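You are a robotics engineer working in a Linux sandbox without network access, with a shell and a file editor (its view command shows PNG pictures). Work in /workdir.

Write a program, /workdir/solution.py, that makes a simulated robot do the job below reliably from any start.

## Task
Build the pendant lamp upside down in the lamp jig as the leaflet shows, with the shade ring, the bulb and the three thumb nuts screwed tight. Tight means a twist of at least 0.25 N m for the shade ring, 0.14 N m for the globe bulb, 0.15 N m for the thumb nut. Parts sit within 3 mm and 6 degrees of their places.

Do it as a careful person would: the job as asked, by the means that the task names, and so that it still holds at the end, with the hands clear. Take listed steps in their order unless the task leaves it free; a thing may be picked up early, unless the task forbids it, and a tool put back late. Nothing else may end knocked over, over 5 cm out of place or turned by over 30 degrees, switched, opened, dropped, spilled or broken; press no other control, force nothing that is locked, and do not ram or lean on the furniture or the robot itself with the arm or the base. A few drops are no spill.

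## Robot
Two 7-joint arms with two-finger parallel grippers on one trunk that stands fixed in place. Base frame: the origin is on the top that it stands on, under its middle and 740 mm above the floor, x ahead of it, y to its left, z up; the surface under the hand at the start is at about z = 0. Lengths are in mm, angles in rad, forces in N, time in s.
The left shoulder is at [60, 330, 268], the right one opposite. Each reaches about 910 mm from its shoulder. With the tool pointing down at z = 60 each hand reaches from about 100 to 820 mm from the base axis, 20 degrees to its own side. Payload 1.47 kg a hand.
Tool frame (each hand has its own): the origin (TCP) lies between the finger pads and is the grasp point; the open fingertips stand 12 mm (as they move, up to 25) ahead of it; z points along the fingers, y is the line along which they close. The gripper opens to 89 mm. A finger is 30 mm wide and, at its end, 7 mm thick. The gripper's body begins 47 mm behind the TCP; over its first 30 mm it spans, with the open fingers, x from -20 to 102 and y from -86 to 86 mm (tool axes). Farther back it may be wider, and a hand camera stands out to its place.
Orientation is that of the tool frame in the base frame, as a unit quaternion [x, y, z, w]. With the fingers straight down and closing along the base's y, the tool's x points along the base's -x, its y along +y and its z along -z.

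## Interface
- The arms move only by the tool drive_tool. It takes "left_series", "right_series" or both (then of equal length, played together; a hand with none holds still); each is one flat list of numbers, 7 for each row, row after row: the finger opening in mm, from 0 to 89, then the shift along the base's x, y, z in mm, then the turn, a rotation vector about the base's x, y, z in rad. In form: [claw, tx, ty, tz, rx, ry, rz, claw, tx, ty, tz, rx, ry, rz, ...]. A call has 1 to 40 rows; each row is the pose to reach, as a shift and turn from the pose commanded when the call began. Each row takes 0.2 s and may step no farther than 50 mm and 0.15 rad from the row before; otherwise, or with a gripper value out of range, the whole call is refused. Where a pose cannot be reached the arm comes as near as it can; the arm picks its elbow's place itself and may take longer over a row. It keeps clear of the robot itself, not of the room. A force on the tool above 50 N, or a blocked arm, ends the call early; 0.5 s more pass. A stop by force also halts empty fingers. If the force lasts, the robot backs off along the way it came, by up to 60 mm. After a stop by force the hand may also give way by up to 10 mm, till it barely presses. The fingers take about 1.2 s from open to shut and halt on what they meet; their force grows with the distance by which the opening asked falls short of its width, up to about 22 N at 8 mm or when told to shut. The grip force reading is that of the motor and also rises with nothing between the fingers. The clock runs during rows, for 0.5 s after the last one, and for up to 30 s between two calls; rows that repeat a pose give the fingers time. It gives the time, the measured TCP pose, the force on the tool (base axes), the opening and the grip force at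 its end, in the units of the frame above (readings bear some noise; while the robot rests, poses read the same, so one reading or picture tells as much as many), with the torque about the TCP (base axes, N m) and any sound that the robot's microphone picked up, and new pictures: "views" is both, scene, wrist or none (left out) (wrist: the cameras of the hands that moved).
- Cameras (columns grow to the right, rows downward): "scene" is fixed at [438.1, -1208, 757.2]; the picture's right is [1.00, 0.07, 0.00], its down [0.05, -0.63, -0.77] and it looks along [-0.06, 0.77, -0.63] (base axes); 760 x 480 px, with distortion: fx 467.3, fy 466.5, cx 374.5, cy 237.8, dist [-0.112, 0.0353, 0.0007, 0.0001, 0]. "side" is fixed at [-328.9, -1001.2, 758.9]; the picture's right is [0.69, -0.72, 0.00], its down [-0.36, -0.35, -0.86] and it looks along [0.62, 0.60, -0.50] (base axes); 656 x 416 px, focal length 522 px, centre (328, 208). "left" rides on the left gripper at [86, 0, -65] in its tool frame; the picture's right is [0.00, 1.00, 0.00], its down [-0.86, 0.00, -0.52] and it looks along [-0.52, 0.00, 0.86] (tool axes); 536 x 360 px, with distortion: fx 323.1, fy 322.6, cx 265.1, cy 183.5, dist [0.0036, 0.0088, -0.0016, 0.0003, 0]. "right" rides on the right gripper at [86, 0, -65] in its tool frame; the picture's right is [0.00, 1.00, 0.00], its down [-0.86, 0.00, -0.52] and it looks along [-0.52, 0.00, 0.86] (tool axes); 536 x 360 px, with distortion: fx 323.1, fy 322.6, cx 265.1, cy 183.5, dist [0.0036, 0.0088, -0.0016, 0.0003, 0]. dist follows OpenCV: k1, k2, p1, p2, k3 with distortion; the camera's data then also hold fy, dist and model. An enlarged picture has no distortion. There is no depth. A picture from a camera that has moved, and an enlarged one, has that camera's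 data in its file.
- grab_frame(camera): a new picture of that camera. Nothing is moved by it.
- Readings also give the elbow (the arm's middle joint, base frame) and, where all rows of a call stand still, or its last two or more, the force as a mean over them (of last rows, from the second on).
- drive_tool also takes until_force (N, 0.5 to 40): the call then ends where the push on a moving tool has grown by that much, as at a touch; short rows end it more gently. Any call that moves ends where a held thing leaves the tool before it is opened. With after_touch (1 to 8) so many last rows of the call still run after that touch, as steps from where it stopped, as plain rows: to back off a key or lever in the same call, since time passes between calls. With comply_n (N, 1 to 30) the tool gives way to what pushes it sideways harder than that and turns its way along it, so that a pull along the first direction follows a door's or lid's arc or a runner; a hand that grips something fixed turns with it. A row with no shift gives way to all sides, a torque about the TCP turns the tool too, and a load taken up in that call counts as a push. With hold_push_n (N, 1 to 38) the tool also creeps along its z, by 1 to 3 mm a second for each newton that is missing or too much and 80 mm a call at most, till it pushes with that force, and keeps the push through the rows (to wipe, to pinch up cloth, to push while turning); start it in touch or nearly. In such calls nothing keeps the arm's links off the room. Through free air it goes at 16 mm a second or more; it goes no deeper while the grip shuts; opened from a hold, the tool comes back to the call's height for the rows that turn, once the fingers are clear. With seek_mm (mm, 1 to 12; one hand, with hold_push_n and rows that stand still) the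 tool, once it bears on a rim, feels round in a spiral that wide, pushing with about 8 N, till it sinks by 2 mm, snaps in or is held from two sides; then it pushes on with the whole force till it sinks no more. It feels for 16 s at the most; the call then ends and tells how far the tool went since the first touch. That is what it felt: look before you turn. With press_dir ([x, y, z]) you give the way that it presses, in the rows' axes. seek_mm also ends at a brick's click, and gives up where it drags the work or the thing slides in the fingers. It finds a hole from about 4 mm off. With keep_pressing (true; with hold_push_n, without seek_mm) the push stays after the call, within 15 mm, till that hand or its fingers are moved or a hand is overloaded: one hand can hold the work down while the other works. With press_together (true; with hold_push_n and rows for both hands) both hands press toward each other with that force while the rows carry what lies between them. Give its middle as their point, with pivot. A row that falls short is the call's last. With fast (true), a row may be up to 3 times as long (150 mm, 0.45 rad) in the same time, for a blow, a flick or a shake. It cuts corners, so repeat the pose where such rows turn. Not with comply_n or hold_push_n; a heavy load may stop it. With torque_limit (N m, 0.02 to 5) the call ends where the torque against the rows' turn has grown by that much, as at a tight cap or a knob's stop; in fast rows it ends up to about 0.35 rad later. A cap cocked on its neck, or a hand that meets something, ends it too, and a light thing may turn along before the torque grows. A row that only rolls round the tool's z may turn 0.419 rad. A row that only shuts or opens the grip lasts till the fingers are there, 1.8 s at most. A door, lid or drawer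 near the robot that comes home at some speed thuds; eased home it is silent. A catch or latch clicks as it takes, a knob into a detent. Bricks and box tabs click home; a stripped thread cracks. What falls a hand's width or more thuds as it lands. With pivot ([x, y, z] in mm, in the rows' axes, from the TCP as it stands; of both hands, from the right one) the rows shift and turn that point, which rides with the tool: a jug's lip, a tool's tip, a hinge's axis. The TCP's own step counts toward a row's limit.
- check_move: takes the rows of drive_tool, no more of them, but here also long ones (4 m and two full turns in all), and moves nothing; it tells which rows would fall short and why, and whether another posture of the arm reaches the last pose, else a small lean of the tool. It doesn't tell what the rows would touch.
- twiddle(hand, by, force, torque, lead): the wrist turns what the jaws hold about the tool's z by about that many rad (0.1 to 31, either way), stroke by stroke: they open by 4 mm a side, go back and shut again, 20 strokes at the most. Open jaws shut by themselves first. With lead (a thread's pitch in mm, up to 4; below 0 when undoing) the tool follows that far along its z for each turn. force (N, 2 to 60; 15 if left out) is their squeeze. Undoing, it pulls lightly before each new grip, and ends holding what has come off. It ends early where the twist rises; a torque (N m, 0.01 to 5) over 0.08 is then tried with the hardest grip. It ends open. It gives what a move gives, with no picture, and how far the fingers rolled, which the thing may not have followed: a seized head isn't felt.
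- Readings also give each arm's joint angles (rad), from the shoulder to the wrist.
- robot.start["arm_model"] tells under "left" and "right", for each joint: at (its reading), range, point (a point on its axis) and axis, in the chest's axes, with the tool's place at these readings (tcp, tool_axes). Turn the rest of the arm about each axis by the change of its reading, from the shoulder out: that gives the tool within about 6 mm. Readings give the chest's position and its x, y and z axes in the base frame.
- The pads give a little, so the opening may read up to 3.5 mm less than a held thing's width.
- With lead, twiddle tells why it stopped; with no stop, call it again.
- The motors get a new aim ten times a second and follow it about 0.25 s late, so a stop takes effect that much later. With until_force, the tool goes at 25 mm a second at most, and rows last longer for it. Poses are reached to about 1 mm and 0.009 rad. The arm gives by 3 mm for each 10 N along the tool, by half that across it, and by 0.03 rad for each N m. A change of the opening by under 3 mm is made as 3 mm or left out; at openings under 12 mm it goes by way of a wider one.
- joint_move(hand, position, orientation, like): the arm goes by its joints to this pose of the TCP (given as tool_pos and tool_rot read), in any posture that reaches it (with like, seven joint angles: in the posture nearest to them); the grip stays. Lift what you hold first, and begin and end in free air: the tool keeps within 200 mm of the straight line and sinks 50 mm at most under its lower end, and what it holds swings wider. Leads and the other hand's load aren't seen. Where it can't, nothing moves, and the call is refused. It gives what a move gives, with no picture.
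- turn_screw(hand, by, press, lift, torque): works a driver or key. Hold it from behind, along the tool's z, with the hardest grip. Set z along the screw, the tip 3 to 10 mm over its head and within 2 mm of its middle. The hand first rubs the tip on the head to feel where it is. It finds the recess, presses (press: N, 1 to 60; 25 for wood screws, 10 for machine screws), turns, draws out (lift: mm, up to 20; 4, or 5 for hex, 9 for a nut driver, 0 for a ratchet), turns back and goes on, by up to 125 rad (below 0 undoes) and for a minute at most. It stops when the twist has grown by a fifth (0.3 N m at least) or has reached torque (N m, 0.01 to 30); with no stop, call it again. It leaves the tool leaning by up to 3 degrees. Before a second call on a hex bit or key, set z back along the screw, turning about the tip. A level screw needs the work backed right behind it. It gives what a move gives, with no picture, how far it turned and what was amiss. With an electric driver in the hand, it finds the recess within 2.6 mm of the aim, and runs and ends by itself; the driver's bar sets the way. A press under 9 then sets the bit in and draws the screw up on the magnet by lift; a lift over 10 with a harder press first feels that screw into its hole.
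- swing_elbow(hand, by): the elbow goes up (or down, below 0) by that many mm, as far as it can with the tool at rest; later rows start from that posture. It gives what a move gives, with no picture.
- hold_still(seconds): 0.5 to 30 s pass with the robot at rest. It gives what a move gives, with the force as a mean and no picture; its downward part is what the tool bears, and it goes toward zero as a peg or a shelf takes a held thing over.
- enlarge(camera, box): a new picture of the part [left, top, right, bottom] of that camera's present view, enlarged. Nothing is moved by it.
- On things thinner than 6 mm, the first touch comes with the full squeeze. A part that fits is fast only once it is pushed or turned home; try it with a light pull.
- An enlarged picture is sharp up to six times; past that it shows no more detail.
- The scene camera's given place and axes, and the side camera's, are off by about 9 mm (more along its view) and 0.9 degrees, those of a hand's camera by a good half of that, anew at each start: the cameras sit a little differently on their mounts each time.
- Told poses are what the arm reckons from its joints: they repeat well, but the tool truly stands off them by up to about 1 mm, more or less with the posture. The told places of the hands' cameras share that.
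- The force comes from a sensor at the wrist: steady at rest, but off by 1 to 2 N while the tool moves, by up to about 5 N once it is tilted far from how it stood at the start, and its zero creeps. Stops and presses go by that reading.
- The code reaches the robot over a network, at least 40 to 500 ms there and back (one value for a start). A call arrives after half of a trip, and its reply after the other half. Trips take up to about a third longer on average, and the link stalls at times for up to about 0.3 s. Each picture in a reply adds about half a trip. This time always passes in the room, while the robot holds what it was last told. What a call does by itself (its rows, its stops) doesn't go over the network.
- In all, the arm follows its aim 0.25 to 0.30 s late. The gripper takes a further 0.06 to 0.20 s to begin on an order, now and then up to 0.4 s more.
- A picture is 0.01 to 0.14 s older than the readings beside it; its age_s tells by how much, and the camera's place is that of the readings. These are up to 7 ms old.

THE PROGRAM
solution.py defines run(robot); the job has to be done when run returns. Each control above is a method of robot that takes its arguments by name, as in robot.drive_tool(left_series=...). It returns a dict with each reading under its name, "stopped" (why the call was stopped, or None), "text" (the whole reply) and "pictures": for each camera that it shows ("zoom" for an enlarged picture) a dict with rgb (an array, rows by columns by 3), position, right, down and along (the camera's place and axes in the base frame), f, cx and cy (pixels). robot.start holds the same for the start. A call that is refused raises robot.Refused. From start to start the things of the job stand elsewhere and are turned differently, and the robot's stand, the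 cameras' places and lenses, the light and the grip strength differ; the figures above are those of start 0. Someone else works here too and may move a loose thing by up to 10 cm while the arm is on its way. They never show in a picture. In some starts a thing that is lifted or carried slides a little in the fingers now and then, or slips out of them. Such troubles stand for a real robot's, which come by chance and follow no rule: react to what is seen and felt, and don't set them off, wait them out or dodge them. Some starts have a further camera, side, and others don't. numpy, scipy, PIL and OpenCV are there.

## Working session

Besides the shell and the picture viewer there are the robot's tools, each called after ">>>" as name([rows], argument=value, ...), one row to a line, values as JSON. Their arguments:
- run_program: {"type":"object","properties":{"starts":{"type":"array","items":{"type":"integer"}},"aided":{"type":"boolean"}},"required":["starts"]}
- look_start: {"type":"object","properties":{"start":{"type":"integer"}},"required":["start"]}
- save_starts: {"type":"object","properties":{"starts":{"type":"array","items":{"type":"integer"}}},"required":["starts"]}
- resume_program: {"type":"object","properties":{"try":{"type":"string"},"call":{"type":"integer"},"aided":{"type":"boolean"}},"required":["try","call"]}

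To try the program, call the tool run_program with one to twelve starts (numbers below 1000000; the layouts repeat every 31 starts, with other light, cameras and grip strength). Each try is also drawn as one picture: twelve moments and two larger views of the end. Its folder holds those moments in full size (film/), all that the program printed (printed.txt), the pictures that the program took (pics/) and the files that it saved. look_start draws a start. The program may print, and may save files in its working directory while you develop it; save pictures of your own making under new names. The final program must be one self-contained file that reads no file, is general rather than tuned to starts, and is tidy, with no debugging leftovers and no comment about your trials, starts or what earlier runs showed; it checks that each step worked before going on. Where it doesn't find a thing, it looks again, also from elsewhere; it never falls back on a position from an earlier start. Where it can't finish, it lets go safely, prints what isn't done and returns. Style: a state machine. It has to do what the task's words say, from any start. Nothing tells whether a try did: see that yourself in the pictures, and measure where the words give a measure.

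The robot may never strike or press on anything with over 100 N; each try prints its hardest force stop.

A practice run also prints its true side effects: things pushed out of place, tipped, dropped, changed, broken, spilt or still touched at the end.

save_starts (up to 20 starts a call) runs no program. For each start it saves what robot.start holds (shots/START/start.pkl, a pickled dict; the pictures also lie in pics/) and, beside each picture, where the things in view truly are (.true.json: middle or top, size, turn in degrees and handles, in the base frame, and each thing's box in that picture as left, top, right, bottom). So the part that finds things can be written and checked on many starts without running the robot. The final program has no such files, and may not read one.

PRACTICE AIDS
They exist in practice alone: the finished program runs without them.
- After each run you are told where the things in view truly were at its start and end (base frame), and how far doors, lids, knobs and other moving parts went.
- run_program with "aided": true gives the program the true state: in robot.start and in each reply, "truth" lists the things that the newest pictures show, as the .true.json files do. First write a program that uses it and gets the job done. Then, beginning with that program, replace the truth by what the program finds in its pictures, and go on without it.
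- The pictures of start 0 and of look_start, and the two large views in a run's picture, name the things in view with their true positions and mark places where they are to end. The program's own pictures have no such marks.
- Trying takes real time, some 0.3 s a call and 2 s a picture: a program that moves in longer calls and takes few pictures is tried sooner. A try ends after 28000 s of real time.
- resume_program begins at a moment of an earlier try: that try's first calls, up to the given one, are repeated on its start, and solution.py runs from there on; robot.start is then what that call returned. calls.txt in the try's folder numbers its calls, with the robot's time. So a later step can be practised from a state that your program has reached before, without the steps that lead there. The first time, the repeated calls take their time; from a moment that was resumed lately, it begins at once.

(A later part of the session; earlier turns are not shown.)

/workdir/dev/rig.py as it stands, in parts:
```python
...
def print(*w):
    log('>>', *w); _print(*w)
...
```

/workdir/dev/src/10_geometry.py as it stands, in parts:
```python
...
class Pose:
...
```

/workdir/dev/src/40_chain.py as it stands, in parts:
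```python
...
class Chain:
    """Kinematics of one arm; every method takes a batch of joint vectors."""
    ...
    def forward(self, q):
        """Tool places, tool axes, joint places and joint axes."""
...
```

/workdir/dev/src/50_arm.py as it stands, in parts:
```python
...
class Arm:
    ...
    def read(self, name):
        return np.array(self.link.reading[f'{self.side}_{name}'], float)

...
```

```bash
cd /workdir/dev; cat src/20_picture.py src/25_mount.py src/30_finding.py; cat rig.py var.py; cat rj.py dl.py lg.sh
```

```text
# ---------------------------------------------------------------------------
# Pictures and the fitting of edges
# ---------------------------------------------------------------------------

PITCH = np.radians(31.15)
NOMINAL_MOUNT = Pose((86.25, 0, -64.6), [[0, -np.cos(PITCH), -np.sin(PITCH)], [1, 0, 0],
                                         [0, -np.sin(PITCH), np.cos(PITCH)]])


def ramp(value, low, high):
    return np.clip((value - low) / (high - low), 0, 1)


class Picture:
    """A picture from a hand's camera, freed of its distortion; the eye tells the mount and the table's tones."""

    def __init__(self, data, tool_place, opening, eye):
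        self.matrix = np.array([[data['f'], 0, data['cx']], [0, data.get('fy', data['f']), data['cy']], [0, 0, 1]], float)
        rgb = np.ascontiguousarray(np.asarray(data['rgb'])[..., :3])
        self.size = np.array(rgb.shape[1::-1])
        maps = cv2.initUndistortRectifyMap(self.matrix, np.array(data.get('dist', np.zeros(5)), float), None, self.matrix,
                                           rgb.shape[1::-1], cv2.CV_32FC1)
        self.rgb = cv2.remap(rgb, *maps, cv2.INTER_CUBIC, borderMode=cv2.BORDER_REPLICATE)
        axes = turn(turn_vector(np.column_stack([data['right'], data['down'], data['along']])))
        self.tool, self.opening, self.eye = Pose(tool_place, axes @ NOMINAL_MOUNT.R.T), opening, eye
        self.fingers = Thing('fingers', self.tool, Shape(*finger_solids(opening)))

    @cached_property
    def camera(self):
        return self.tool * self.eye.mount

    def project(self, points, camera=None):
        camera = camera or self.camera
        v = (np.asarray(points, float) - camera.p) @ camera.R @ self.matrix.T
        return np.clip(v[..., :2] / np.maximum(v[..., 2:], 1e-3), -9999, 9999)

    def contains(self, uv, border=2):
        return np.all((uv >= border) & (uv <= self.size - 1 - border), -1)

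    @cached_property
    def tones(self):
        """Brightness and two colour contrasts, on a logarithmic scale."""
        r, g, b = np.log(cv2.GaussianBlur(self.rgb.astype(np.float32), (0, 0), 0.6) + 14).transpose(2, 0, 1)
        return np.dstack([(r + g + b) / 3, 1.2 * (r - g), 0.6 * (r + g) - 1.2 * b])

    @cached_property
    def colours(self):
        """How far each pixel is of each colour, as against the table top."""
        light, red, yellow = (self.tones - self.eye.table).transpose(2, 0, 1)
        grey, gold = ramp(-red - yellow, 0.12, 0.28), ramp(yellow, 0.14, 0.32) * ramp(-red, -0.35, -0.2)
        return {'white': grey * ramp(light, -0.25, 0.15), 'black': grey * ramp(-light, 0.05, 0.3), 'gold': gold,
                'red': ramp(red, 0.2, 0.45), 'wood': (1 - grey) * (1 - gold) * ramp(light, -0.1, 0.3)}

    def outline(self, points):
        """1 within the outline of the convex body with these corners."""
        corners = cv2.convexHull(np.round(self.project(points) * 8).astype(np.int32))
        return cv2.fillConvexPoly(np.zeros(self.rgb.shape[:2], np.float32), corners, 1, shift=3)

    @cached_property
    def unhidden(self):
        """1 where the fingers leave the view free."""
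        hidden = np.max([self.outline(self.tool(solid.hull)) for solid in self.fingers.shape.solids], 0)
        return cv2.erode(1 - hidden, np.ones((7, 7)))

    def sees(self, points, things):
        """Which points lie in the picture and are hidden neither by these things nor by the fingers."""
        seen = self.contains(self.project(points), 4) & ((points - self.camera.p) @ self.camera.axis > 20)
        rays = unit(self.camera.p - points)
        for thing in [*things, self.fingers]:
            along = ((thing.middle - points) * rays).sum(1)
            half = thing.shape.extent ** 2 - ((thing.middle - points) ** 2).sum(1) + along ** 2
            half = np.sqrt(np.maximum(half, 0))
            t, end = np.maximum(along - half, 0.8), np.minimum(along + half, np.linalg.norm(self.camera.p - points, axis=1))
            slack = 1.0 if thing is self.fingers else -0.3
            for _ in range(60):
                live = np.flatnonzero(seen & (t < end))
                if not len(live):
                    break
                free = thing.distance(points[live] + t[live, None] * rays[live], True) - slack
                seen[live[free < 0]] = False
                t[live] += np.maximum(free, 1.0)
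        return seen


def sample(image, uv):
    uv = np.asarray(uv, np.float32)
    return cv2.remap(image, uv[..., 0], uv[..., 1], cv2.INTER_LINEAR, borderMode=cv2.BORDER_REPLICATE)


class Freedom:
    """The ways in which a pose is in doubt: spreads of shifts (mm) and turns (rad) in the axes of a frame."""

    def __init__(self, frame, shifts, turns=(0, 0, 0)):
        spreads = np.array([*shifts, *turns], float)
        self.pivot = frame.p
        self.twists = (np.kron(np.eye(2), frame.R.T) * spreads[:, None])[spreads > 0]

    def moved(self, pose, amounts):
        twist = amounts @ self.twists
        return pose.turned(turn(twist[3:]), self.pivot).shifted(twist[:3])


STEP = 0.5


def edge_evidence(picture, thing, poses, others, reach):
    """For each visible edge point of the thing at poses[0]: how much the picture looks like an edge at offsets
    across it, and by how many pixels each of the further poses moves it."""
    local, tangents = thing.shape.edges(poses[0].inverse()(picture.camera.p))
    seen = picture.sees(poses[0](local), [Thing(thing.kind, poses[0], thing.shape), *others])
    offsets = np.arange(-reach - 1, reach + 1.1, STEP)
    if not seen.any():
        return np.zeros((0, len(offsets) - 4)), np.zeros((0, len(poses) - 1))
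    local, tangents = local[seen], tangents[seen]
    uv = picture.project(poses[0](local))
    along = unit(picture.project(poses[0](local + 0.1 * tangents)) - uv)
    across = along[:, ::-1] * (1, -1)
    lines = uv[:, None] + offsets[:, None] * across[:, None]
    tones = sum(sample(picture.tones, lines + k * along[:, None]) for k in (-1.2, 0, 1.2)) / 3
    slope = np.linalg.norm(tones[:, 3:-1] - tones[:, 1:-3], axis=-1)
    evidence = slope / (ndimage.maximum_filter1d(slope, 9, axis=1) + 0.06)
    moves = [((picture.project(pose(local)) - uv) * across).sum(1) for pose in poses[1:]]
    return evidence ** 2, np.column_stack(moves)


def fit(thing, pictures, freedom, others=()):
    """The pose within the freedom at which the thing's edges show best, how well they do, and how many were seen."""
    count = len(freedom.twists)
    amounts, spread = np.zeros(count), np.eye(count)
    random = np.random.default_rng(0)
    others = [other for other in others if other is not thing]
    for reach in (40, 8, 4):
        poses = [freedom.moved(thing.pose, amounts + 0.02 * way) for way in np.vstack([np.zeros(count), np.eye(count)])]
        evidence, moves = (np.vstack(part) for part in zip(*(edge_evidence(p, thing, poses, others, reach) for p in pictures)))
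        if len(evidence) < 12:
            return thing.pose, 0.0, len(evidence)
        moves, rows, centre = moves / 0.02, np.arange(len(evidence)), amounts
        mean_square = moves.T @ moves / len(moves)
        for width in {40: (16, 9, 5, 3), 8: (2.5, 1.4, 0.8), 4: (0.6, 0.3, 0.15)}[reach]:
            spread = np.linalg.cholesky(np.linalg.inv(mean_square / width ** 2 + np.eye(count) * max(0.5, 2 / width)))
            widest = np.sqrt(np.diag(spread.T @ mean_square @ spread)).max()
            smooth = ndimage.gaussian_filter1d(evidence, max(0.3, 0.1 * widest * min(count, 4) ** 0.5) / STEP, axis=1)
            smooth /= np.sqrt(np.maximum(smooth.max(1, keepdims=True), 0.3))
            tries = amounts + np.vstack([np.zeros(count), random.standard_normal((250 * count, count)) @ spread.T])
            index = np.clip(((tries - centre) @ moves.T + reach) / STEP, 0, evidence.shape[1] - 1.001)
            low = index.astype(int)
            scores = (smooth[rows, low] * (1 + low - index) + smooth[rows, low + 1] * (index - low)).mean(1)
            scores -= 0.5 * (tries ** 2).sum(1) / (1.5 * len(rows) + 60)
            amounts = tries[np.argsort(-scores)[:1 if width > 1 else 6]].mean(0)
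    index = np.round(((amounts - centre) @ moves.T + reach) / STEP).astype(int).clip(0, evidence.shape[1] - 1)
    return freedom.moved(thing.pose, amounts), float(ndimage.maximum_filter1d(evidence, 3, axis=1)[rows, index].mean()), len(rows)


# ---------------------------------------------------------------------------
# Where a hand's camera truly sits, from the outline of its own fingers
# ---------------------------------------------------------------------------

FINGER_LINES = [((15.5, 2.8, 10.37), (15.5, 6.3, 10.37), 5, Z), ((15.5, 7.31, 8.37), (15.5, 7.31, -2.63), 14, Y),
                ((7.68, 14.14, -9), (7.68, 14.14, -26), 28, Y), ((12, -0.06, 10.97), (-11, -0.06, 10.97), 20, Z),
                ((-14.54, -0.06, 6), (-14.54, -0.06, -18), 28, -X)]


def camera_mount(pictures):
    """The camera's pose in the tool frame, from several pictures taken with the fingers wide open."""
    lens, rows = pictures[0], []
    for side, (start, end, count, outward) in product((1, -1), FINGER_LINES):
        line = np.linspace(start, end, count) + Y * lens.opening / 2
        rows += [np.array([point, unit(line[-1] - line[0]), outward]) * (1, side, 1) for point in line]
    points, tangents, outwards = np.transpose(rows, (1, 0, 2))
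    grey = cv2.GaussianBlur(np.mean([p.rgb.mean(2) for p in pictures], 0).astype(np.float32), (0, 0), 0.7)

    def mount(x):
        return Pose(NOMINAL_MOUNT.p + 5 * x[:3], turn(0.008 * x[3:6]) @ NOMINAL_MOUNT.R)

    def pixels(x, places=points):
        return lens.project(places, mount(x))

    def normals(x):
        across = unit(pixels(x, points + 0.1 * tangents) - pixels(x))[:, ::-1] * (1, -1)
        return across * np.sign((across * (pixels(x, points + 0.1 * outwards) - pixels(x))).sum(1, keepdims=True))

    def slopes(x, reach):
        offsets = np.arange(-reach, reach + 0.01, 0.25)
        lines = pixels(x)[:, None] + offsets[:, None] * normals(x)[:, None]
        return offsets, np.gradient(sample(grey, lines), axis=1) * lens.contains(lines, 3)

    x = np.zeros(7)
    offsets, slope = slopes(x, 45)
    moves = np.column_stack([((pixels(way) - pixels(x)) * normals(x)).sum(1) for way in np.eye(7)])
    tries = np.random.default_rng(0).standard_normal((20000, 7))
    index = np.clip((tries @ moves.T - offsets[0]) * 4, 0, len(offsets) - 1).astype(int)
    x = tries[ndimage.gaussian_filter1d(np.tanh(slope), 6, axis=1)[np.arange(len(points)), index].sum(1).argmax()]
    for reach in (6, 4, 3, 3):
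        offsets, slope = slopes(x, reach)
        weights = np.maximum(slope - 0.6 * slope.max(1, keepdims=True), 0) + 1e-9
        across, clear = normals(x), (slope.max(1) > 0.8) & lens.contains(pixels(x), 5)
        found = pixels(x) + across * (weights @ offsets / weights.sum(1))[:, None]
        x = least_squares(lambda x: np.append((((pixels(x) - found) * across).sum(1) + 0.3 * x[6])[clear] / 0.2, x),
                          x, loss='soft_l1').x
    return mount(x)


class Eye:
    """What is known of a hand's camera."""

    def __init__(self):
        self.mount, self.table = NOMINAL_MOUNT, None

    def calibrate(self, pictures):
        self.mount = camera_mount(pictures)
        self.table = np.median(np.vstack([p.tones[p.unhidden > 0][::11] for p in pictures]), 0)


# ---------------------------------------------------------------------------
# Finding things: patches of colour in a plan view, then a fit of the edges
# ---------------------------------------------------------------------------

GOOD_FIT, FAIR_FIT, SURE_FIT = 0.3, 0.36, 0.5


def resting(kind, degrees=0, height=0):
    """The pose of a thing that rests on a level surface, leaning toward x by this much."""
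    pose = Pose(R=turn(Y * np.radians(degrees)))
    hull = pose(SHAPES[kind].hull)
    return pose.shifted((height - hull[:, 2].min()) * Z - pose(SHAPES[kind].middle) * (degrees > 0) * (X + Y))


class Looks:
    """Patches are (colour, point on the thing, radius); rests are the poses in which the thing may be met."""

    def __init__(self, patches, rests, period=0.0, first_yaw=0.0):
        self.patches, self.rests, self.period, self.first_yaw = patches, rests, period, first_yaw


def tube_looks(kind, colour, *more_rests):
    height = SHAPES[kind].hull[:, 2].max()
    return Looks([(colour, (0, 0, height), 60)], [resting(kind), *more_rests])


LYING = {'socket': 95, 'bulb': 79}
LOOKS = {
    'leaflet': Looks([('white', (0, y, 6), 60) for y in (-200, -70, 70, 200)], [Pose()], 1.2, -0.6),
    'shade': Looks([('black', (0, 0, 79.5), 140)] + [('gold', stud + 88 * Z, 12) for stud in STUDS], [Pose()], 2 * np.pi / 3),
    'guard': Looks([('gold', (0, 0, KNOB_TOP), 25)] + [('gold', eye + 3 * Z, 25) for eye in STUDS], [Pose()], 2 * np.pi / 3),
    'block': Looks([('wood', (0, 0, 38), 100)], [Pose()], np.pi),
    'jig': Looks([('wood', (0, 0, JIG_TOP), 80)], [Pose()], np.pi),
    'bulb': Looks([('white', (0, 0, GLOBE), 32), ('white', (0, 0, 25), 22)], [resting('bulb', LYING['bulb'])]),
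    'sleeve': tube_looks('sleeve', 'black'),
    'collar': tube_looks('collar', 'gold'),
    'ring': tube_looks('ring', 'white'),
    'socket': Looks([('white', (0, 0, 92), 27), ('white', (0, 0, 58), 27), ('black', (0, 0, 33), 32), ('black', (0, 0, 14), 22)],
                    [Pose(), *(resting('socket', degrees) for degrees in (LYING['socket'], 60, 47))]),
    'washer': tube_looks('washer', 'red', resting('washer', 0, 15)),
    'rest': Looks([('wood', (0, 0, 3), 70), ('wood', (0, 0, 15), 70)], [Pose()], np.pi),
    'nut': tube_looks('nut', 'gold'),
}


class PlanView:
    """Several pictures laid over each other on level planes."""
    CELL = 2.0

    def __init__(self, pictures, low, high):
        self.pictures, self.low, self.layers = pictures, np.array([*low[:2], 0.0]), {}
        xs, ys = (np.arange(low[k], high[k], self.CELL) for k in (0, 1))
        self.points = np.stack(np.broadcast_arrays(xs[None], ys[:, None], 0.0), -1)
        self.weights = [(np.linalg.norm(self.points - p.camera.p, axis=-1) / 400).astype(np.float32) ** -4
                        * ((self.points - p.camera.p) @ p.camera.axis > 30) for p in pictures]

    def layer(self, colour, level):
        if (colour, level) not in self.layers:
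            total, weight = 0, 0.002
            for picture, trust in zip(self.pictures, self.weights):
                plane = np.column_stack([X * self.CELL, Y * self.CELL, self.low + level * Z - picture.camera.p])
                both = np.dstack([picture.colours[colour] * picture.unhidden, picture.unhidden]).astype(np.float32)
                both = cv2.warpPerspective(both, picture.matrix @ picture.camera.R.T @ plane, trust.shape[::-1],
                                           flags=cv2.INTER_LINEAR | cv2.WARP_INVERSE_MAP)
                total, weight = total + both[..., 0] * trust, weight + both[..., 1] * trust
            self.layers[colour, level] = np.float32((total + 0.001 * (colour == 'wood')) / weight)
< truncated lines 282-312 >
... may stand otherwise than was thought."""
    if thing.pose.tilt > 0.3 and thing.kind != 'shade':
        frame = upright(thing.middle, np.arctan2(thing.pose.axis[1], thing.pose.axis[0]))
        return Freedom(frame, (shift, shift, 1.0), (0, 0.07 if thing.pose.tilt < 1.25 else 0.01, 0.1))
    return Freedom(thing.pose, (shift, shift, 0.5), (0, 0, 6 / thing.shape.extent * bool(LOOKS[thing.kind].period)))


def best_views(thing, pictures, others, count=3):
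    hull = thing.pose(thing.shape.hull[::max(1, len(thing.shape.hull) // 24)])
    hull[:, 2] = np.maximum(hull[:, 2], 2)
    worth = [p.sees(hull, others).mean() / np.linalg.norm(p.camera.p - thing.middle) for p in pictures]
    return [pictures[k] for k in np.argsort(worth)[::-1][:count] if worth[k] > 0]


def turn_tab(socket, pictures, others):
    """Turns the socket about its axis to where the edges of its tab show best."""
    body, tab = (Shape(solid) for solid in socket.shape.solids)
    others = [Thing('body', socket.pose, body), *others]
    tabs = [Thing('tab', socket.pose * upright((0, 0, 0), yaw), tab) for yaw in around(10) / 2]
    fits = [fit(tab, pictures, Freedom(tab.pose, (0.4, 0.4, 0.4), (0, 0, 0.14)), others) for tab in tabs]
    socket.pose = Pose(socket.pose.p, max(fits, key=lambda found: found[1])[0].R)


def turn_studs(shade, picture):
    """Turns the shade about its axis to where its studs cover the most gold, if any shows."""
    poses = [shade.pose * upright((0, 0, 0), yaw) for yaw in np.linspace(-np.pi / 3, np.pi / 3, 150, endpoint=False)]
    uv = picture.project([pose(np.vstack([STUDS + z * Z for z in (84, 88, 92)])) for pose in poses])
    gold = ndimage.gaussian_filter1d((sample(picture.colours['gold'], uv) * picture.contains(uv)).sum(1), 1, mode='wrap')
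    if gold.max() > 1.5:
        shade.pose = poses[gold.argmax()]


def fit_resting(thing, pictures, others, shift=4.0):
    """Fits a thing on the table to the pictures that show it best; gives how well its edges show there."""
    pictures = best_views(thing, pictures, others)
    if not pictures:
        return 0.0
    thing.pose, quality, count = fit(thing, pictures, resting_freedom(thing, shift), others)
    if thing.kind == 'socket' and quality > GOOD_FIT - 0.03:
        turn_tab(thing, pictures, others)
        thing.pose, quality, count = fit(thing, pictures, resting_freedom(thing, 1.5), others)
    return quality * min(1.0, count / 100)


def find(kind, view, allowed, others):
    """The thing of this kind that shows best in the view, apart from the others, and how well it does."""
    rivals = [other for other in others if {kind, other.kind} != {'washer', 'rest'}]

    def apart(thing):
        core = np.array([thing.middle, thing.middle * (X + Y) + 2 * Z])
        return all(other.distance(core).min() > 7 for other in rivals)

    best, best_worth = (None, 0.0), 0.6
    for rest in LOOKS[kind].rests:
        matches = ((score, Thing(kind, pose)) for score, pose in view.candidates(kind, rest, allowed))
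        for score, thing in islice((match for match in matches if apart(match[1])), 8):
            if score + 0.6 < best_worth:
                break
            quality = fit_resting(thing, view.pictures, others)
            if quality > GOOD_FIT and score + quality > best_worth:
                best, best_worth = (thing, quality), score + quality
    return best


# ---- development rig
import pickle, time
np.set_printoptions(precision=1, suppress=True, linewidth=200)
LOGF = open('log.txt', 'w')
T0 = time.time()
_print = print
def log(*w):
    _print(*w, file=LOGF, flush=True)
def print(*w):
    log('>>', *w); _print(*w)
NAMES = {'lamp socket': 'socket', 'neck sleeve': 'sleeve', 'brass collar': 'collar', 'dome shade': 'shade', 'heat washer': 'washer', 'wire guard': 'guard', 'shade ring': 'ring', 'globe bulb': 'bulb', 'thumb nut': 'nut', 'socket block': 'block', 'washer rest': 'rest', 'lamp leaflet': 'leaflet'}
REC = {'pics': {}, 'fits': [], 'eyes': {}, 'bench': []}
G = {'n': 0, 'truth': [], 'time': 0}
def flat(p): return (p.p.copy(), p.R.copy())
_call = Link.call
def _logged(self, control, **a):
    r = _call(self, control, **a)
    if 'text' not in r:
        log('  REFUSED', control, a.get('hand'), np.array(a.get('position', [])), r['stopped'][:200]); return r
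    G['n'] += 1; G['time'] = r.get('time', G['time'])
    if control == 'grab_frame':
        G['truth'] = r.get('truth') or []; G['data'] = {k: v for k, v in r['pictures'][a['camera']].items() if k != 'rgb'}
    elif 'left_tool_pos' in r:
        h = a.get('hand') or ('left' if 'left_series' in a else 'right')
        extra = ' / '.join(l for l in r['text'].split('\n') if not l.startswith(('left_', 'right_', 'chest', 'time', 'stops so far', 'hardest', 'truth')) and 'joints allow' not in l)
        extra = extra.replace('the force on the tool changed by as much as was asked; the commanded pose now lies on the row\'s line, as far along as the tool got', 'TOUCH')
        log(f"  #{G['n']} {r['time']} {control[:5]}{'F' if 'until_force' in a else ''} {h[0]} p{r[h+'_tool_pos']} F{r[h+'_force']} M{r[h+'_moment']} g{r[h+'_finger_gap']}".replace(', ', ','), extra[:260])
    return r
Link.call = _logged
_look = Arm.look
def look(self):
    p = _look(self); p.n = G['n']; REC['pics'][p.n] = (self.side, G['data'], self.pose.p, self.gap, G['truth']); return p
Arm.look = look
def centre(t):
    return t.pose((10 * (t.kind == 'guard'), 0, t.shape.hull[:, 2].max() / 2))
def versus(t):
    c = centre(t); ts = [x for x in G['truth'] if NAMES.get(x['name']) == t.kind]
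    if not ts: return ''
    x = min(ts, key=lambda x: np.linalg.norm(c - x['centre']))
    if t.kind == 'guard': c = t.pose((0, 0, 35)) + 10 * heading(np.radians(x['yaw'] + 90))
    per = {'socket': 180, 'shade': 120, 'guard': 120}.get(t.kind)
    ye = f" yawerr {wrap(np.degrees(t.pose.yaw) - x['yaw'] - (90 if per == 120 else 0), per):.0f}" if per and x['tilt'] < 20 else ''
    return f"ERR {c - x['centre']}{ye} truetilt {x['tilt']}"
def tell(t): return f'{t.kind} {t.pose.p} tilt {np.degrees(t.pose.tilt):.1f} {versus(t)}'
_fit = fit
def fit(*a):
    r = _fit(*a); G.setdefault('q', []).append((round(r[1], 2), r[2])); return r
_refine = Scout.refine
def refine(self, thing, pictures, frame, shifts, turns, others):
    G['q'] = []; before = thing.pose; ok = _refine(self, thing, pictures, frame, shifts, turns, others)
    REC['fits'].append(dict(state=G.get('state'), kind=thing.kind, start=flat(before), end=flat(thing.pose), pics=[p.n for p in pictures], frame=flat(frame), shifts=shifts, turns=turns, others=[(o.kind, flat(o.pose)) for o in others], q=G['q']))
    log(f'   fit{len(REC["fits"]) - 1}@{pictures[-1].n}', G['q'][0], G['q'][-1][0], 'moved', thing.pose(before.inverse()(frame.p)) - frame.p, tell(thing), '' if ok else 'FAILED'); return ok
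Scout.refine = refine
_sight = Scout.sight
def sight(self, thing, pictures, reach):
    G['q'] = []; before = thing.middle; ok = _sight(self, thing, pictures, reach)
    log(f'   sight@{pictures[-1].n}', reach, G['q'][:3], 'moved', thing.middle - before, tell(thing), '' if ok else 'FAILED'); return ok
Scout.sight = sight
_seat = Scout.sight_seat
def sight_seat(self, thing, pictures):
    G['q'] = []; self.planner.square_up(); base = self.bench.one(PARTS[thing.kind].onto); before = self.planner.place(thing, PARTS[thing.kind].entry).p
    start = flat(base.pose); _seat(self, thing, pictures)
    REC.setdefault('seats', []).append(dict(state=G.get('state'), kind=thing.kind, start=start, end=flat(base.pose), pics=[p.n for p in pictures], things=[(o.kind, flat(o.pose), o is thing) for o in self.bench.things], place=flat(self.planner.place(thing, 0))))
    log(f'   seat{len(REC["seats"]) - 1}@{pictures[-1].n}', G['q'][0], 'moved', self.planner.place(thing, PARTS[thing.kind].entry).p - before, tell(base), f'yaw {np.degrees(base.pose.yaw):.1f}')
Scout.sight_seat = sight_seat
_lower = Job.lower
def lower(self, height, enough, nudge):
    ok = _lower(self, height, enough, nudge); log('   lower', height, nudge[0], round(nudge[1], 2), 'height', round(self.height(self.errand.thing), 1), 'ok' if ok else 'SHORT'); return ok
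Job.lower = lower
def _state(name):
    f = getattr(Job, name)
    def g(self):
        e = self.errand; G['state'] = name
        log(f"{name.upper()} t={G['time']} real={time.time() - T0:.0f}", f'{e.arm.side} {e.thing.kind} spot={e.spot and e.spot.p}' if e and name == 'approach' else '')
        if name in ('plan', 'finish'):
            REC['eyes'] = {a.side: (flat(a.eye.mount), a.eye.table) for a in self.arms}
            REC['bench'].append((G['n'], [(t.kind, flat(t.pose), t in self.planner.mounted) for t in self.bench.things], {a.side: a.joints for a in self.arms}))
            pickle.dump(REC, open('rec.pkl', 'wb'))
        r = f(self)
        if name in ('survey', 'search'): log('   have', [(t.kind, *t.middle[:2].round().astype(int).tolist()) for t in self.bench.things], 'missing', self.scout.missing)
        if name in ('check', 'insert') and e.thing in self.bench.things and e.thing not in self.planner.mounted[:-1]: log('   height', e.thing.kind, round(self.height(e.thing), 1))
        return r
    setattr(Job, name, g)
for _s in State:
    if _s is not State.DONE: _state(_s.name.lower())
_run = run
def run(robot):
    try: _run(robot)
    except Exception:
        import traceback; log(traceback.format_exc()); raise
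    finally: pickle.dump(REC, open('rec.pkl', 'wb'))
MOST_TROUBLES = 8; MOST_ERRANDS = 40
_letgo = Arm.let_go
def let_go(self, opening):
    if G.get('state') == 'insert' and self.load is not None and self.load.kind == 'bulb' and int(self.link.robot.start['left_tool_pos'][0] * 10) % 2:
        log('   PRETURN'); self.drive(self.pose.turned(turn(Z * -0.6), self.load.pose.p).shifted(-0.3 * Z), until_force=4)
    _letgo(self, opening)
Arm.let_go = let_go
# rebuild a Job from a logged moment: j=rejob('030_start8',-1)
exec(open('/workdir/dev/t7.py').read())
def rejob(run,k=-1,call=None):
    R=Rec(run); S=int(run.split('start')[1])%31; B=R.r['bench']
    n,things,joints=B[k] if call is None else [b for b in B if b[0]<=call][-1]
    r=Fake(S); j=Job(r); j.R=R; j.n=n
    for kind,pose,m in things:
        t=Thing(kind,Pose(*pose)); j.bench.add(t)
        if m: j.planner.mounted.append(t)
    j.planner.mounted.sort(key=lambda t:ORDER.index(t.kind))
    for a in j.arms: setq(j,a,joints[a.side])
    return j
def setq(j,a,q):
    p,f,_,_=a.chain.forward(q); d={f'{a.side}_joint angles':list(q),f'{a.side}_tool_pos':list(p[0]),f'{a.side}_tool_rot':list(Rotation.from_matrix(f[0]).as_quat())}
    a.link.reading.update(d); a.link.robot.r.update(d)
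import pickle,time,json,glob,sys,os
from PIL import Image
for _f in sorted(glob.glob('/workdir/dev/src/*.py')): exec(compile(open(_f).read(),_f,'exec'))
np.set_printoptions(precision=2,suppress=True,linewidth=200)
def mount_of(c): return Pose(NOMINAL_MOUNT.p+c[:3],turn(c[3:6])@NOMINAL_MOUNT.R)
CAL=pickle.load(open('/workdir/dev/cal007.pkl','rb'))
def loadpic(png,mount=None):
    d=json.load(open(png[:-4]+'.json')); d['rgb']=np.array(Image.open(png).convert('RGB'))
    if mount is None: return Picture(d)
    told=Picture(d).camera
    return Picture(d,(told*NOMINAL_MOUNT.inverse()).p,mount,88.8)
def ortho(pic,c,half,cell):
    g=np.arange(-half,half+1e-6,cell); P=np.stack(np.broadcast_arrays(c[0]-g[:,None],c[1]-g[None,:],c[2]),-1)
    return sample(pic.rgb,pic.project(P))
def sheet(ims,cols,out='/workdir/pics/m.png'):
    h=max(i.shape[0] for i in ims);w=max(i.shape[1] for i in ims)
    W=np.zeros((h*((len(ims)+cols-1)//cols),w*min(cols,len(ims)),3),np.uint8)
    for k,i in enumerate(ims):
        if i.ndim==2: i=np.dstack([i]*3)
        W[k//cols*h:k//cols*h+i.shape[0],k%cols*w:k%cols*w+i.shape[1]]=np.clip(i,0,255)
    Image.fromarray(W).save(out)
def truth(s):
    th={}
    for f in glob.glob(f'/workdir/shots/{s}/pics/*.true.json'):
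        for t in json.load(open(f))['things']: th[t['name'],tuple(t['centre'])]=t
    return list(th.values())
def saved(run):
    S=pickle.load(open(glob.glob(f'/workdir/runs/{run}*/saved.pkl')[0],'rb')); out={}
    for n in S:
        p=Picture.__new__(Picture); p.__dict__.update(S[n]); p.camera=Pose(*S[n]['camera']); p.tool=S[n]['tool'] and Pose(*S[n]['tool']); out[n]=p; p.fingers=[Thing('fingers',p.tool,Shape(*finger_solids(p.opening)))] if p.tool else []; p.__dict__.pop('tones',None)
    return out
def overlay(pic,pts,k=2,box=None,col=(0,255,0),im=None):
    if im is None: im=cv2.resize(pic.rgb,None,fx=k,fy=k,interpolation=cv2.INTER_CUBIC)
    for u,v in (pic.project(pts)+0.5)*k-0.5:
        if 0<=u<im.shape[1] and 0<=v<im.shape[0]: cv2.circle(im,(int(round(u)),int(round(v))),1 if k>2 else 0,col,-1)
    return im
def show(pic,things,others=(),k=3,gain=1.3,crop=True,pad=12):
    im=cv2.resize(np.clip(pic.rgb*float(gain),0,255).astype(np.uint8),None,fx=k,fy=k,interpolation=cv2.INTER_CUBIC); al=[]
    for t in things:
        e,_=t.shape.edges(t.pose.inverse()(pic.camera.p)); e=t.pose(e); e=e[pic.sees(e,[*things,*others])]; al.append(e); overlay(pic,e,k,im=im)
    al=np.vstack(al)
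    if crop and len(al):
        uv=pic.project(al); a=np.maximum(uv.min(0)-pad,0).astype(int); b=(uv.max(0)+pad).astype(int); im=im[a[1]*k:b[1]*k,a[0]*k:b[0]*k]
    return im[::-1,::-1]
SURV=[0,1,2,3,4,7,9,10,12,13,15,16]
def survey(s):
    raw=pickle.load(open(glob.glob(f'/workdir/runs/*_start{s}/survey.pkl')[0],'rb')); out=[]
    for h in('right','left'):
        e=Eye(); P=[Picture(d,p,g,e) for a,d,p,g in raw if a==h]; e.calibrate(P); out+=P
    return out
def DEBUG(*a): pass
_r=open('/workdir/dev/rig_old.py').read(); exec(_r[_r.index('NAMES ='):_r.index('def setup')])
def true_things(s): return [true_thing(t) for t in truth(s) if t['name'] in NAMES]
class Rec:
    """Pictures of a logged run."""
    def __init__(s,run):
        s.dir=glob.glob(f'/workdir/runs/{run}')[0]; s.r=pickle.load(open(s.dir+'/rec.pkl','rb')); s.eyes={}
        for h,(m,t) in s.r['eyes'].items(): e=s.eyes[h]=Eye(); e.mount=Pose(*m); e.table=t
        s.files=dict(zip(s.r['pics'],[f for f in sorted(glob.glob(s.dir+'/pics/*.png'),key=lambda f:int(os.path.basename(f).split('_')[0])) if '/000_' not in f]))
    def pic(s,n):
        side,d,p,gap,tr=s.r['pics'][n]; f=s.files[n]
        P=Picture(dict(d,rgb=np.array(Image.open(f).convert('RGB'))),p,gap,s.eyes[side]); P.n=n; P.truth=tr; return P
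    def fit(s,k):
        f=s.r['fits'][k]; return f,Thing(f['kind'],Pose(*f['end'])),[s.pic(n) for n in f['pics']],[Thing(a,Pose(*b)) for a,b in f['others']]
def tru(pic,kind): return [x for x in pic.truth if NAMES.get(x['name'])==kind]
#!/bin/bash
# lg.sh run from to [pattern-to-drop]: compact view of a log
grep -n "" runs/$1/log.txt | sed -n "$2,$3p" | grep -v "${4:-XXXX}" | sed 's/ M\[[^]]*\]//; s/  */ /g; s/\[ /[/g; s/ \]/]/g; s/stopped in row [0-9]* ([a-z]* hand): //; s/truetilt/tt/; s/ real=[0-9]*//; s/\.0\([],]\)/\1/g' | cut -c1-${W:-190}
```

```bash
cd /workdir/dev; cat > jm1.py <<'EOF'
exec(open('/workdir/dev/dl.py').read())
ALL=[]
for f in sorted(glob.glob('/workdir/runs/03[12]_*/jm.pkl')):
    D,model,cp,ca=pickle.load(open(f,'rb'))
    chest=Pose(cp,np.array(ca).T); ch={s:Chain(model[s],chest) for s in('left','right')}
    last=None
    for k,d in enumerate(D):
        d['run']=f.split('/')[-2]; d['k']=k; d['chain']=c=ch[d['side']]; d['ochain']=ch['left' if d['side']=='right' else 'right']
        d['dt']=None if last is None else d['time']-last; last=d['time']
        q0,q1=d['q0'],d['q1']; sh=np.linspace(0,1,60)[:,None]; q=q0+(q1-q0)*sh; pl,fr,pts,_=c.forward(q)
        d['dev']=np.linalg.norm(pl-pl[0]-(pl[-1]-pl[0])*sh,axis=1).max(); d['sink']=pl[[0,-1],2].min()-pl[:,2].min()
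        d['dq']=np.abs(q1-q0); d['tilts']=np.degrees(np.arccos(-fr[:,2,2])); d['pl']=pl; d['fr']=fr
        ALL.append(d)
if __name__=='__main__':
    for d in ALL:
        if d['run'].startswith('032') and d['st']:
            print(d['run'],d['k'],d['side'][0],d['kind'],'dev %.0f sink %.0f'%(d['dev'],d['sink']),'z %.0f %.0f'%(d['pl'][0,2],d['pl'][-1,2]),'tilt %.0f %.0f max %.0f'%(d['tilts'][0],d['tilts'][-1],d['tilts'].max()),d['dq'].round(1),d['st'][9:130])
EOF
python3 jm1.py | cut -c1-260
```

```text
032_start0 3 r ring dev 50 sink 0 z 271 105 tilt 55 27 max 55 [0.6 0.2 0.  0.5 1.1 0.2 4.9] it found no way there; nothing moved
032_start0 11 r ring dev 74 sink 0 z 203 308 tilt 42 58 max 58 [1.1 0.8 0.4 1.1 1.6 1.  4.5] it found no way there; nothing moved
032_start0 12 r ring dev 72 sink 6 z 203 288 tilt 42 54 max 54 [0.1 0.1 0.6 0.4 1.2 0.9 4.6] it found no way there; nothing moved
032_start0 15 r ring dev 49 sink 0 z 130 282 tilt 58 42 max 58 [0.1 1.3 0.5 1.  0.2 0.  5.5] it found no way there; nothing moved
032_start0 22 r ring dev 24 sink 0 z 247 122 tilt 12 21 max 21 [1.  0.  1.6 0.3 0.2 0.1 5. ] right hand): the held thing left the tool; the commanded pose is now the measured one
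032_start1 22 r bulb dev 86 sink 11 z 274 125 tilt 28 58 max 58 [1.4 2.1 2.2 0.8 0.3 0.9 0.1] it found no way there; nothing moved
032_start1 30 r bulb dev 164 sink 0 z 161 297 tilt 42 27 max 43 [0.2 0.8 0.  1.4 1.9 1.5 3.5] it found no way there; nothing moved
032_start10 5 l ring dev 155 sink 0 z 129 313 tilt 58 58 max 58 [1.  0.7 0.2 0.2 2.6 0.4 4.4] it found no way there; nothing moved
032_start10 6 l ring dev 123 sink 0 z 129 366 tilt 58 42 max 58 [0.5 0.1 0.3 1.  2.1 1.  4.5] it found no way there; nothing moved
032_start10 7 l ring dev 181 sink 0 z 129 333 tilt 58 65 max 65 [0.3 0.5 0.8 0.1 1.6 1.3 5.2] it found no way there; nothing moved
032_start10 11 l ring dev 97 sink 26 z 259 155 tilt 27 21 max 36 [0.7 0.6 2.  0.9 1.1 0.8 0.1] it found no way there; nothing moved
032_start10 38 l ring dev 51 sink 18 z 222 269 tilt 58 58 max 66 [0.6 1.4 1.7 1.  0.9 0.5 0.2] it found no way there; nothing moved
032_start10 39 l ring dev 66 sink 1 z 222 334 tilt 58 0 max 58 [0.5 1.1 0.7 0.4 0.4 0.8 3.8] it found no way there; nothing moved
032_start10 41 l ring dev 60 sink 32 z 215 164 tilt 27 58 max 58 [0.5 0.8 0.7 0.7 0.6 0.3 4.3] it found no way there; nothing moved
032_start12 11 l bulb dev 36 sink 15 z 239 219 tilt 0 58 max 58 [0.5 0.1 0.3 0.4 1.1 0.2 4.8] it found no way there; nothing moved
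032_start12 18 l bulb dev 51 sink 45 z 309 317 tilt 58 37 max 58 [0.8 0.4 0.8 0.4 0.8 0.7 4.6] it found no way there; nothing moved
032_start12 19 l bulb dev 108 sink 0 z 309 324 tilt 58 58 max 58 [1.9 0.8 0.5 0.8 0.3 0.1 5.3] it found no way there; nothing moved
032_start12 20 l bulb dev 38 sink 1 z 309 242 tilt 58 58 max 58 [0.9 0.4 1.  0.7 0.6 0.3 5.2] it found no way there; nothing moved
032_start12 25 l bulb dev 30 sink 12 z 342 320 tilt 21 58 max 59 [1.  1.2 1.3 0.7 0.4 0.5 0.2] it found no way there; nothing moved
032_start12 37 l bulb dev 67 sink 5 z 352 104 tilt 40 21 max 40 [1.  1.1 0.8 0.1 0.  0.4 3.8] it found no way there; nothing moved
032_start12 43 l bulb dev 47 sink 6 z 312 205 tilt 42 58 max 58 [0.2 0.1 0.1 0.1 0.5 0.9 3.7] it found no way there; nothing moved
032_start12 44 l bulb dev 101 sink 26 z 312 169 tilt 42 58 max 58 [0.1 0.3 0.1 0.  1.5 0.9 3.2] it found no way there; nothing moved
032_start12 47 l bulb dev 23 sink 0 z 314 121 tilt 58 42 max 58 [0.  0.  0.1 0.4 0.8 0.7 5.4] it found no way there; nothing moved
032_start13 4 r ring dev 114 sink 0 z 337 122 tilt 58 11 max 58 [0.2 0.  0.9 0.4 0.4 1.2 4.9] it found no way there; nothing moved
032_start13 5 r ring dev 57 sink 9 z 337 211 tilt 58 58 max 58 [2.  0.1 1.4 0.3 0.7 0.5 5.1] it found no way there; nothing moved
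032_start13 6 r ring dev 102 sink 9 z 337 161 tilt 58 27 max 58 [0.6 0.1 1.7 0.3 0.2 0.8 5.1] it found no way there; nothing moved
032_start13 8 r ring dev 176 sink 0 z 376 308 tilt 0 58 max 62 [0.1 0.4 0.1 0.9 1.9 1.6 2.1] it found no way there; nothing moved
032_start13 11 r ring dev 80 sink 36 z 179 174 tilt 42 42 max 42 [0.3 0.  1.1 0.1 1.4 0.5 4.6] it found no way there; nothing moved
032_start13 13 r ring dev 70 sink 0 z 91 282 tilt 42 42 max 42 [2.3 0.3 0.2 0.9 1.4 0.5 4.7] it found no way there; nothing moved
032_start13 14 r ring dev 58 sink 0 z 91 340 tilt 42 12 max 42 [1.7 0.1 0.1 0.8 0.9 0.6 5.3] it found no way there; nothing moved
032_start13 23 r ring dev 34 sink 7 z 272 336 tilt 42 58 max 58 [1.9 0.3 0.7 0.3 0.6 0.1 5.2] it found no way there; nothing moved
032_start13 25 r ring dev 115 sink 43 z 318 262 tilt 56 58 max 58 [0.5 0.3 0.5 0.2 1.5 0.7 4.6] it found no way there; nothing moved
032_start13 45 r ring dev 72 sink 0 z 289 200 tilt 0 37 max 37 [1.7 0.9 0.8 0.2 1.2 0.5 3.4] it found no way there; nothing moved
032_start15 11 l bulb dev 22 sink 0 z 344 172 tilt 40 27 max 40 [1.  0.5 0.4 1.1 0.8 0.8 2.8] it found no way there; nothing moved
032_start15 17 l bulb dev 104 sink 34 z 279 235 tilt 58 42 max 58 [1.2 0.7 0.3 0.7 1.5 1.3 4. ] left hand): the arm was blocked (forearm on something outside); the commanded pose is now the measured one
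032_start2 16 l socket dev 77 sink 14 z 216 204 tilt 21 56 max 56 [0.1 0.4 0.7 0.9 0.6 0.3 4.8] it found no way there; nothing moved
032_start2 21 l socket dev 61 sink 0 z 115 338 tilt 27 58 max 58 [1.  0.5 0.3 1.  1.3 1.4 3.5] it found no way there; nothing moved
032_start2 23 l socket dev 42 sink 2 z 203 104 tilt 0 58 max 58 [0.1 0.2 0.4 0.3 0.5 0.5 4.8] it found no way there; nothing moved
032_start2 26 l socket dev 36 sink 6 z 338 266 tilt 58 0 max 58 [0.6 0.1 0.4 0.1 0.7 0.7 4.3] it found no way there; nothing moved
032_start2 31 l socket dev 159 sink 0 z 195 360 tilt 45 42 max 45 [1.  0.5 0.1 0.1 1.8 1.2 4.1] it found no way there; nothing moved
032_start2 42 l socket dev 66 sink 16 z 352 133 tilt 42 58 max 58 [1.3 1.5 1.  0.9 1.2 0.4 3.5] it found no way there; nothing moved
032_start3 1 l bulb dev 59 sink 20 z 145 172 tilt 27 55 max 55 [0.  0.7 0.5 0.8 1.3 1.  4.2] it found no way there; nothing moved
032_start3 9 l bulb dev 31 sink 8 z 321 266 tilt 42 55 max 55 [1.  0.7 0.9 0.8 1.2 0.6 4.6] it found no way there; nothing moved
032_start3 10 l bulb dev 64 sink 23 z 321 254 tilt 42 64 max 64 [0.2 0.1 0.2 0.3 1.5 0.2 4.9] it found no way there; nothing moved
032_start3 17 l bulb dev 70 sink 0 z 329 179 tilt 42 0 max 42 [1.2 0.6 0.3 0.8 0.2 1.1 5.4] left hand): the arm was blocked (forearm on something outside); the commanded pose is now the measured one
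032_start5 16 r socket dev 110 sink 0 z 159 313 tilt 42 58 max 58 [0.4 0.4 0.3 1.1 1.3 1.9 4.6] it found no way there; nothing moved
032_start5 21 r socket dev 182 sink 0 z 149 379 tilt 58 27 max 58 [1.9 1.5 1.5 0.1 0.2 0.1 0.4] it found no way there; nothing moved
032_start7 6 l bulb dev 81 sink 29 z 248 270 tilt 58 27 max 58 [0.8 0.5 0.  0.7 1.8 0.3 4. ] it found no way there; nothing moved
032_start7 7 l bulb dev 74 sink 26 z 248 201 tilt 58 27 max 58 [0.8 0.4 0.  0.3 1.9 0.3 2.4] it found no way there; nothing moved
032_start7 8 l bulb dev 89 sink 0 z 248 303 tilt 58 42 max 58 [0.5 0.5 0.2 0.7 1.5 0.9 3.3] it found no way there; nothing moved
032_start7 9 l bulb dev 51 sink 11 z 248 158 tilt 58 27 max 58 [0.  0.2 0.5 0.1 2.1 0.1 3.9] it found no way there; nothing moved
032_start7 10 l bulb dev 77 sink 0 z 248 294 tilt 58 42 max 61 [0.8 1.3 1.2 1.5 1.2 1.  4.6] it found no way there; nothing moved
032_start7 11 l bulb dev 22 sink 0 z 248 153 tilt 58 58 max 58 [0.  0.8 0.  0.5 0.1 0.2 4.3] it found no way there; nothing moved
032_start7 17 l bulb dev 68 sink 0 z 181 163 tilt 21 52 max 52 [0.7 0.4 0.5 0.1 1.  0.1 5.2] it found no way there; nothing moved
032_start7 23 l bulb dev 38 sink 13 z 296 272 tilt 58 21 max 58 [0.6 0.4 0.3 0.3 1.  0.1 2.9] it found no way there; nothing moved
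032_start7 24 l bulb dev 103 sink 47 z 296 266 tilt 58 42 max 58 [0.5 0.8 0.2 1.1 1.9 1.4 3.3] it found no way there; nothing moved
032_start7 34 l bulb dev 23 sink 9 z 216 202 tilt 42 0 max 42 [0.1 0.5 0.3 0.3 0.8 0.3 4.6] it found no way there; nothing moved
032_start7 35 l bulb dev 74 sink 6 z 216 312 tilt 42 61 max 61 [0.5 0.2 0.3 0.1 1.2 0.5 4.9] it found no way there; nothing moved
032_start7 38 l bulb dev 60 sink 2 z 277 220 tilt 58 27 max 58 [1.5 0.1 0.6 0.1 0.6 0.6 4.1] left hand): the arm was blocked (forearm on something outside); the commanded pose is now the measured one/workdir/dev/jm1.py:12: RuntimeWarning: invalid value encountered in arccos
  d['dq']=np.abs(q1-q0); d['tilts']=np.degrees(np.arccos(-fr[:,2,2])); d['pl']=pl; d['fr']=fr
```

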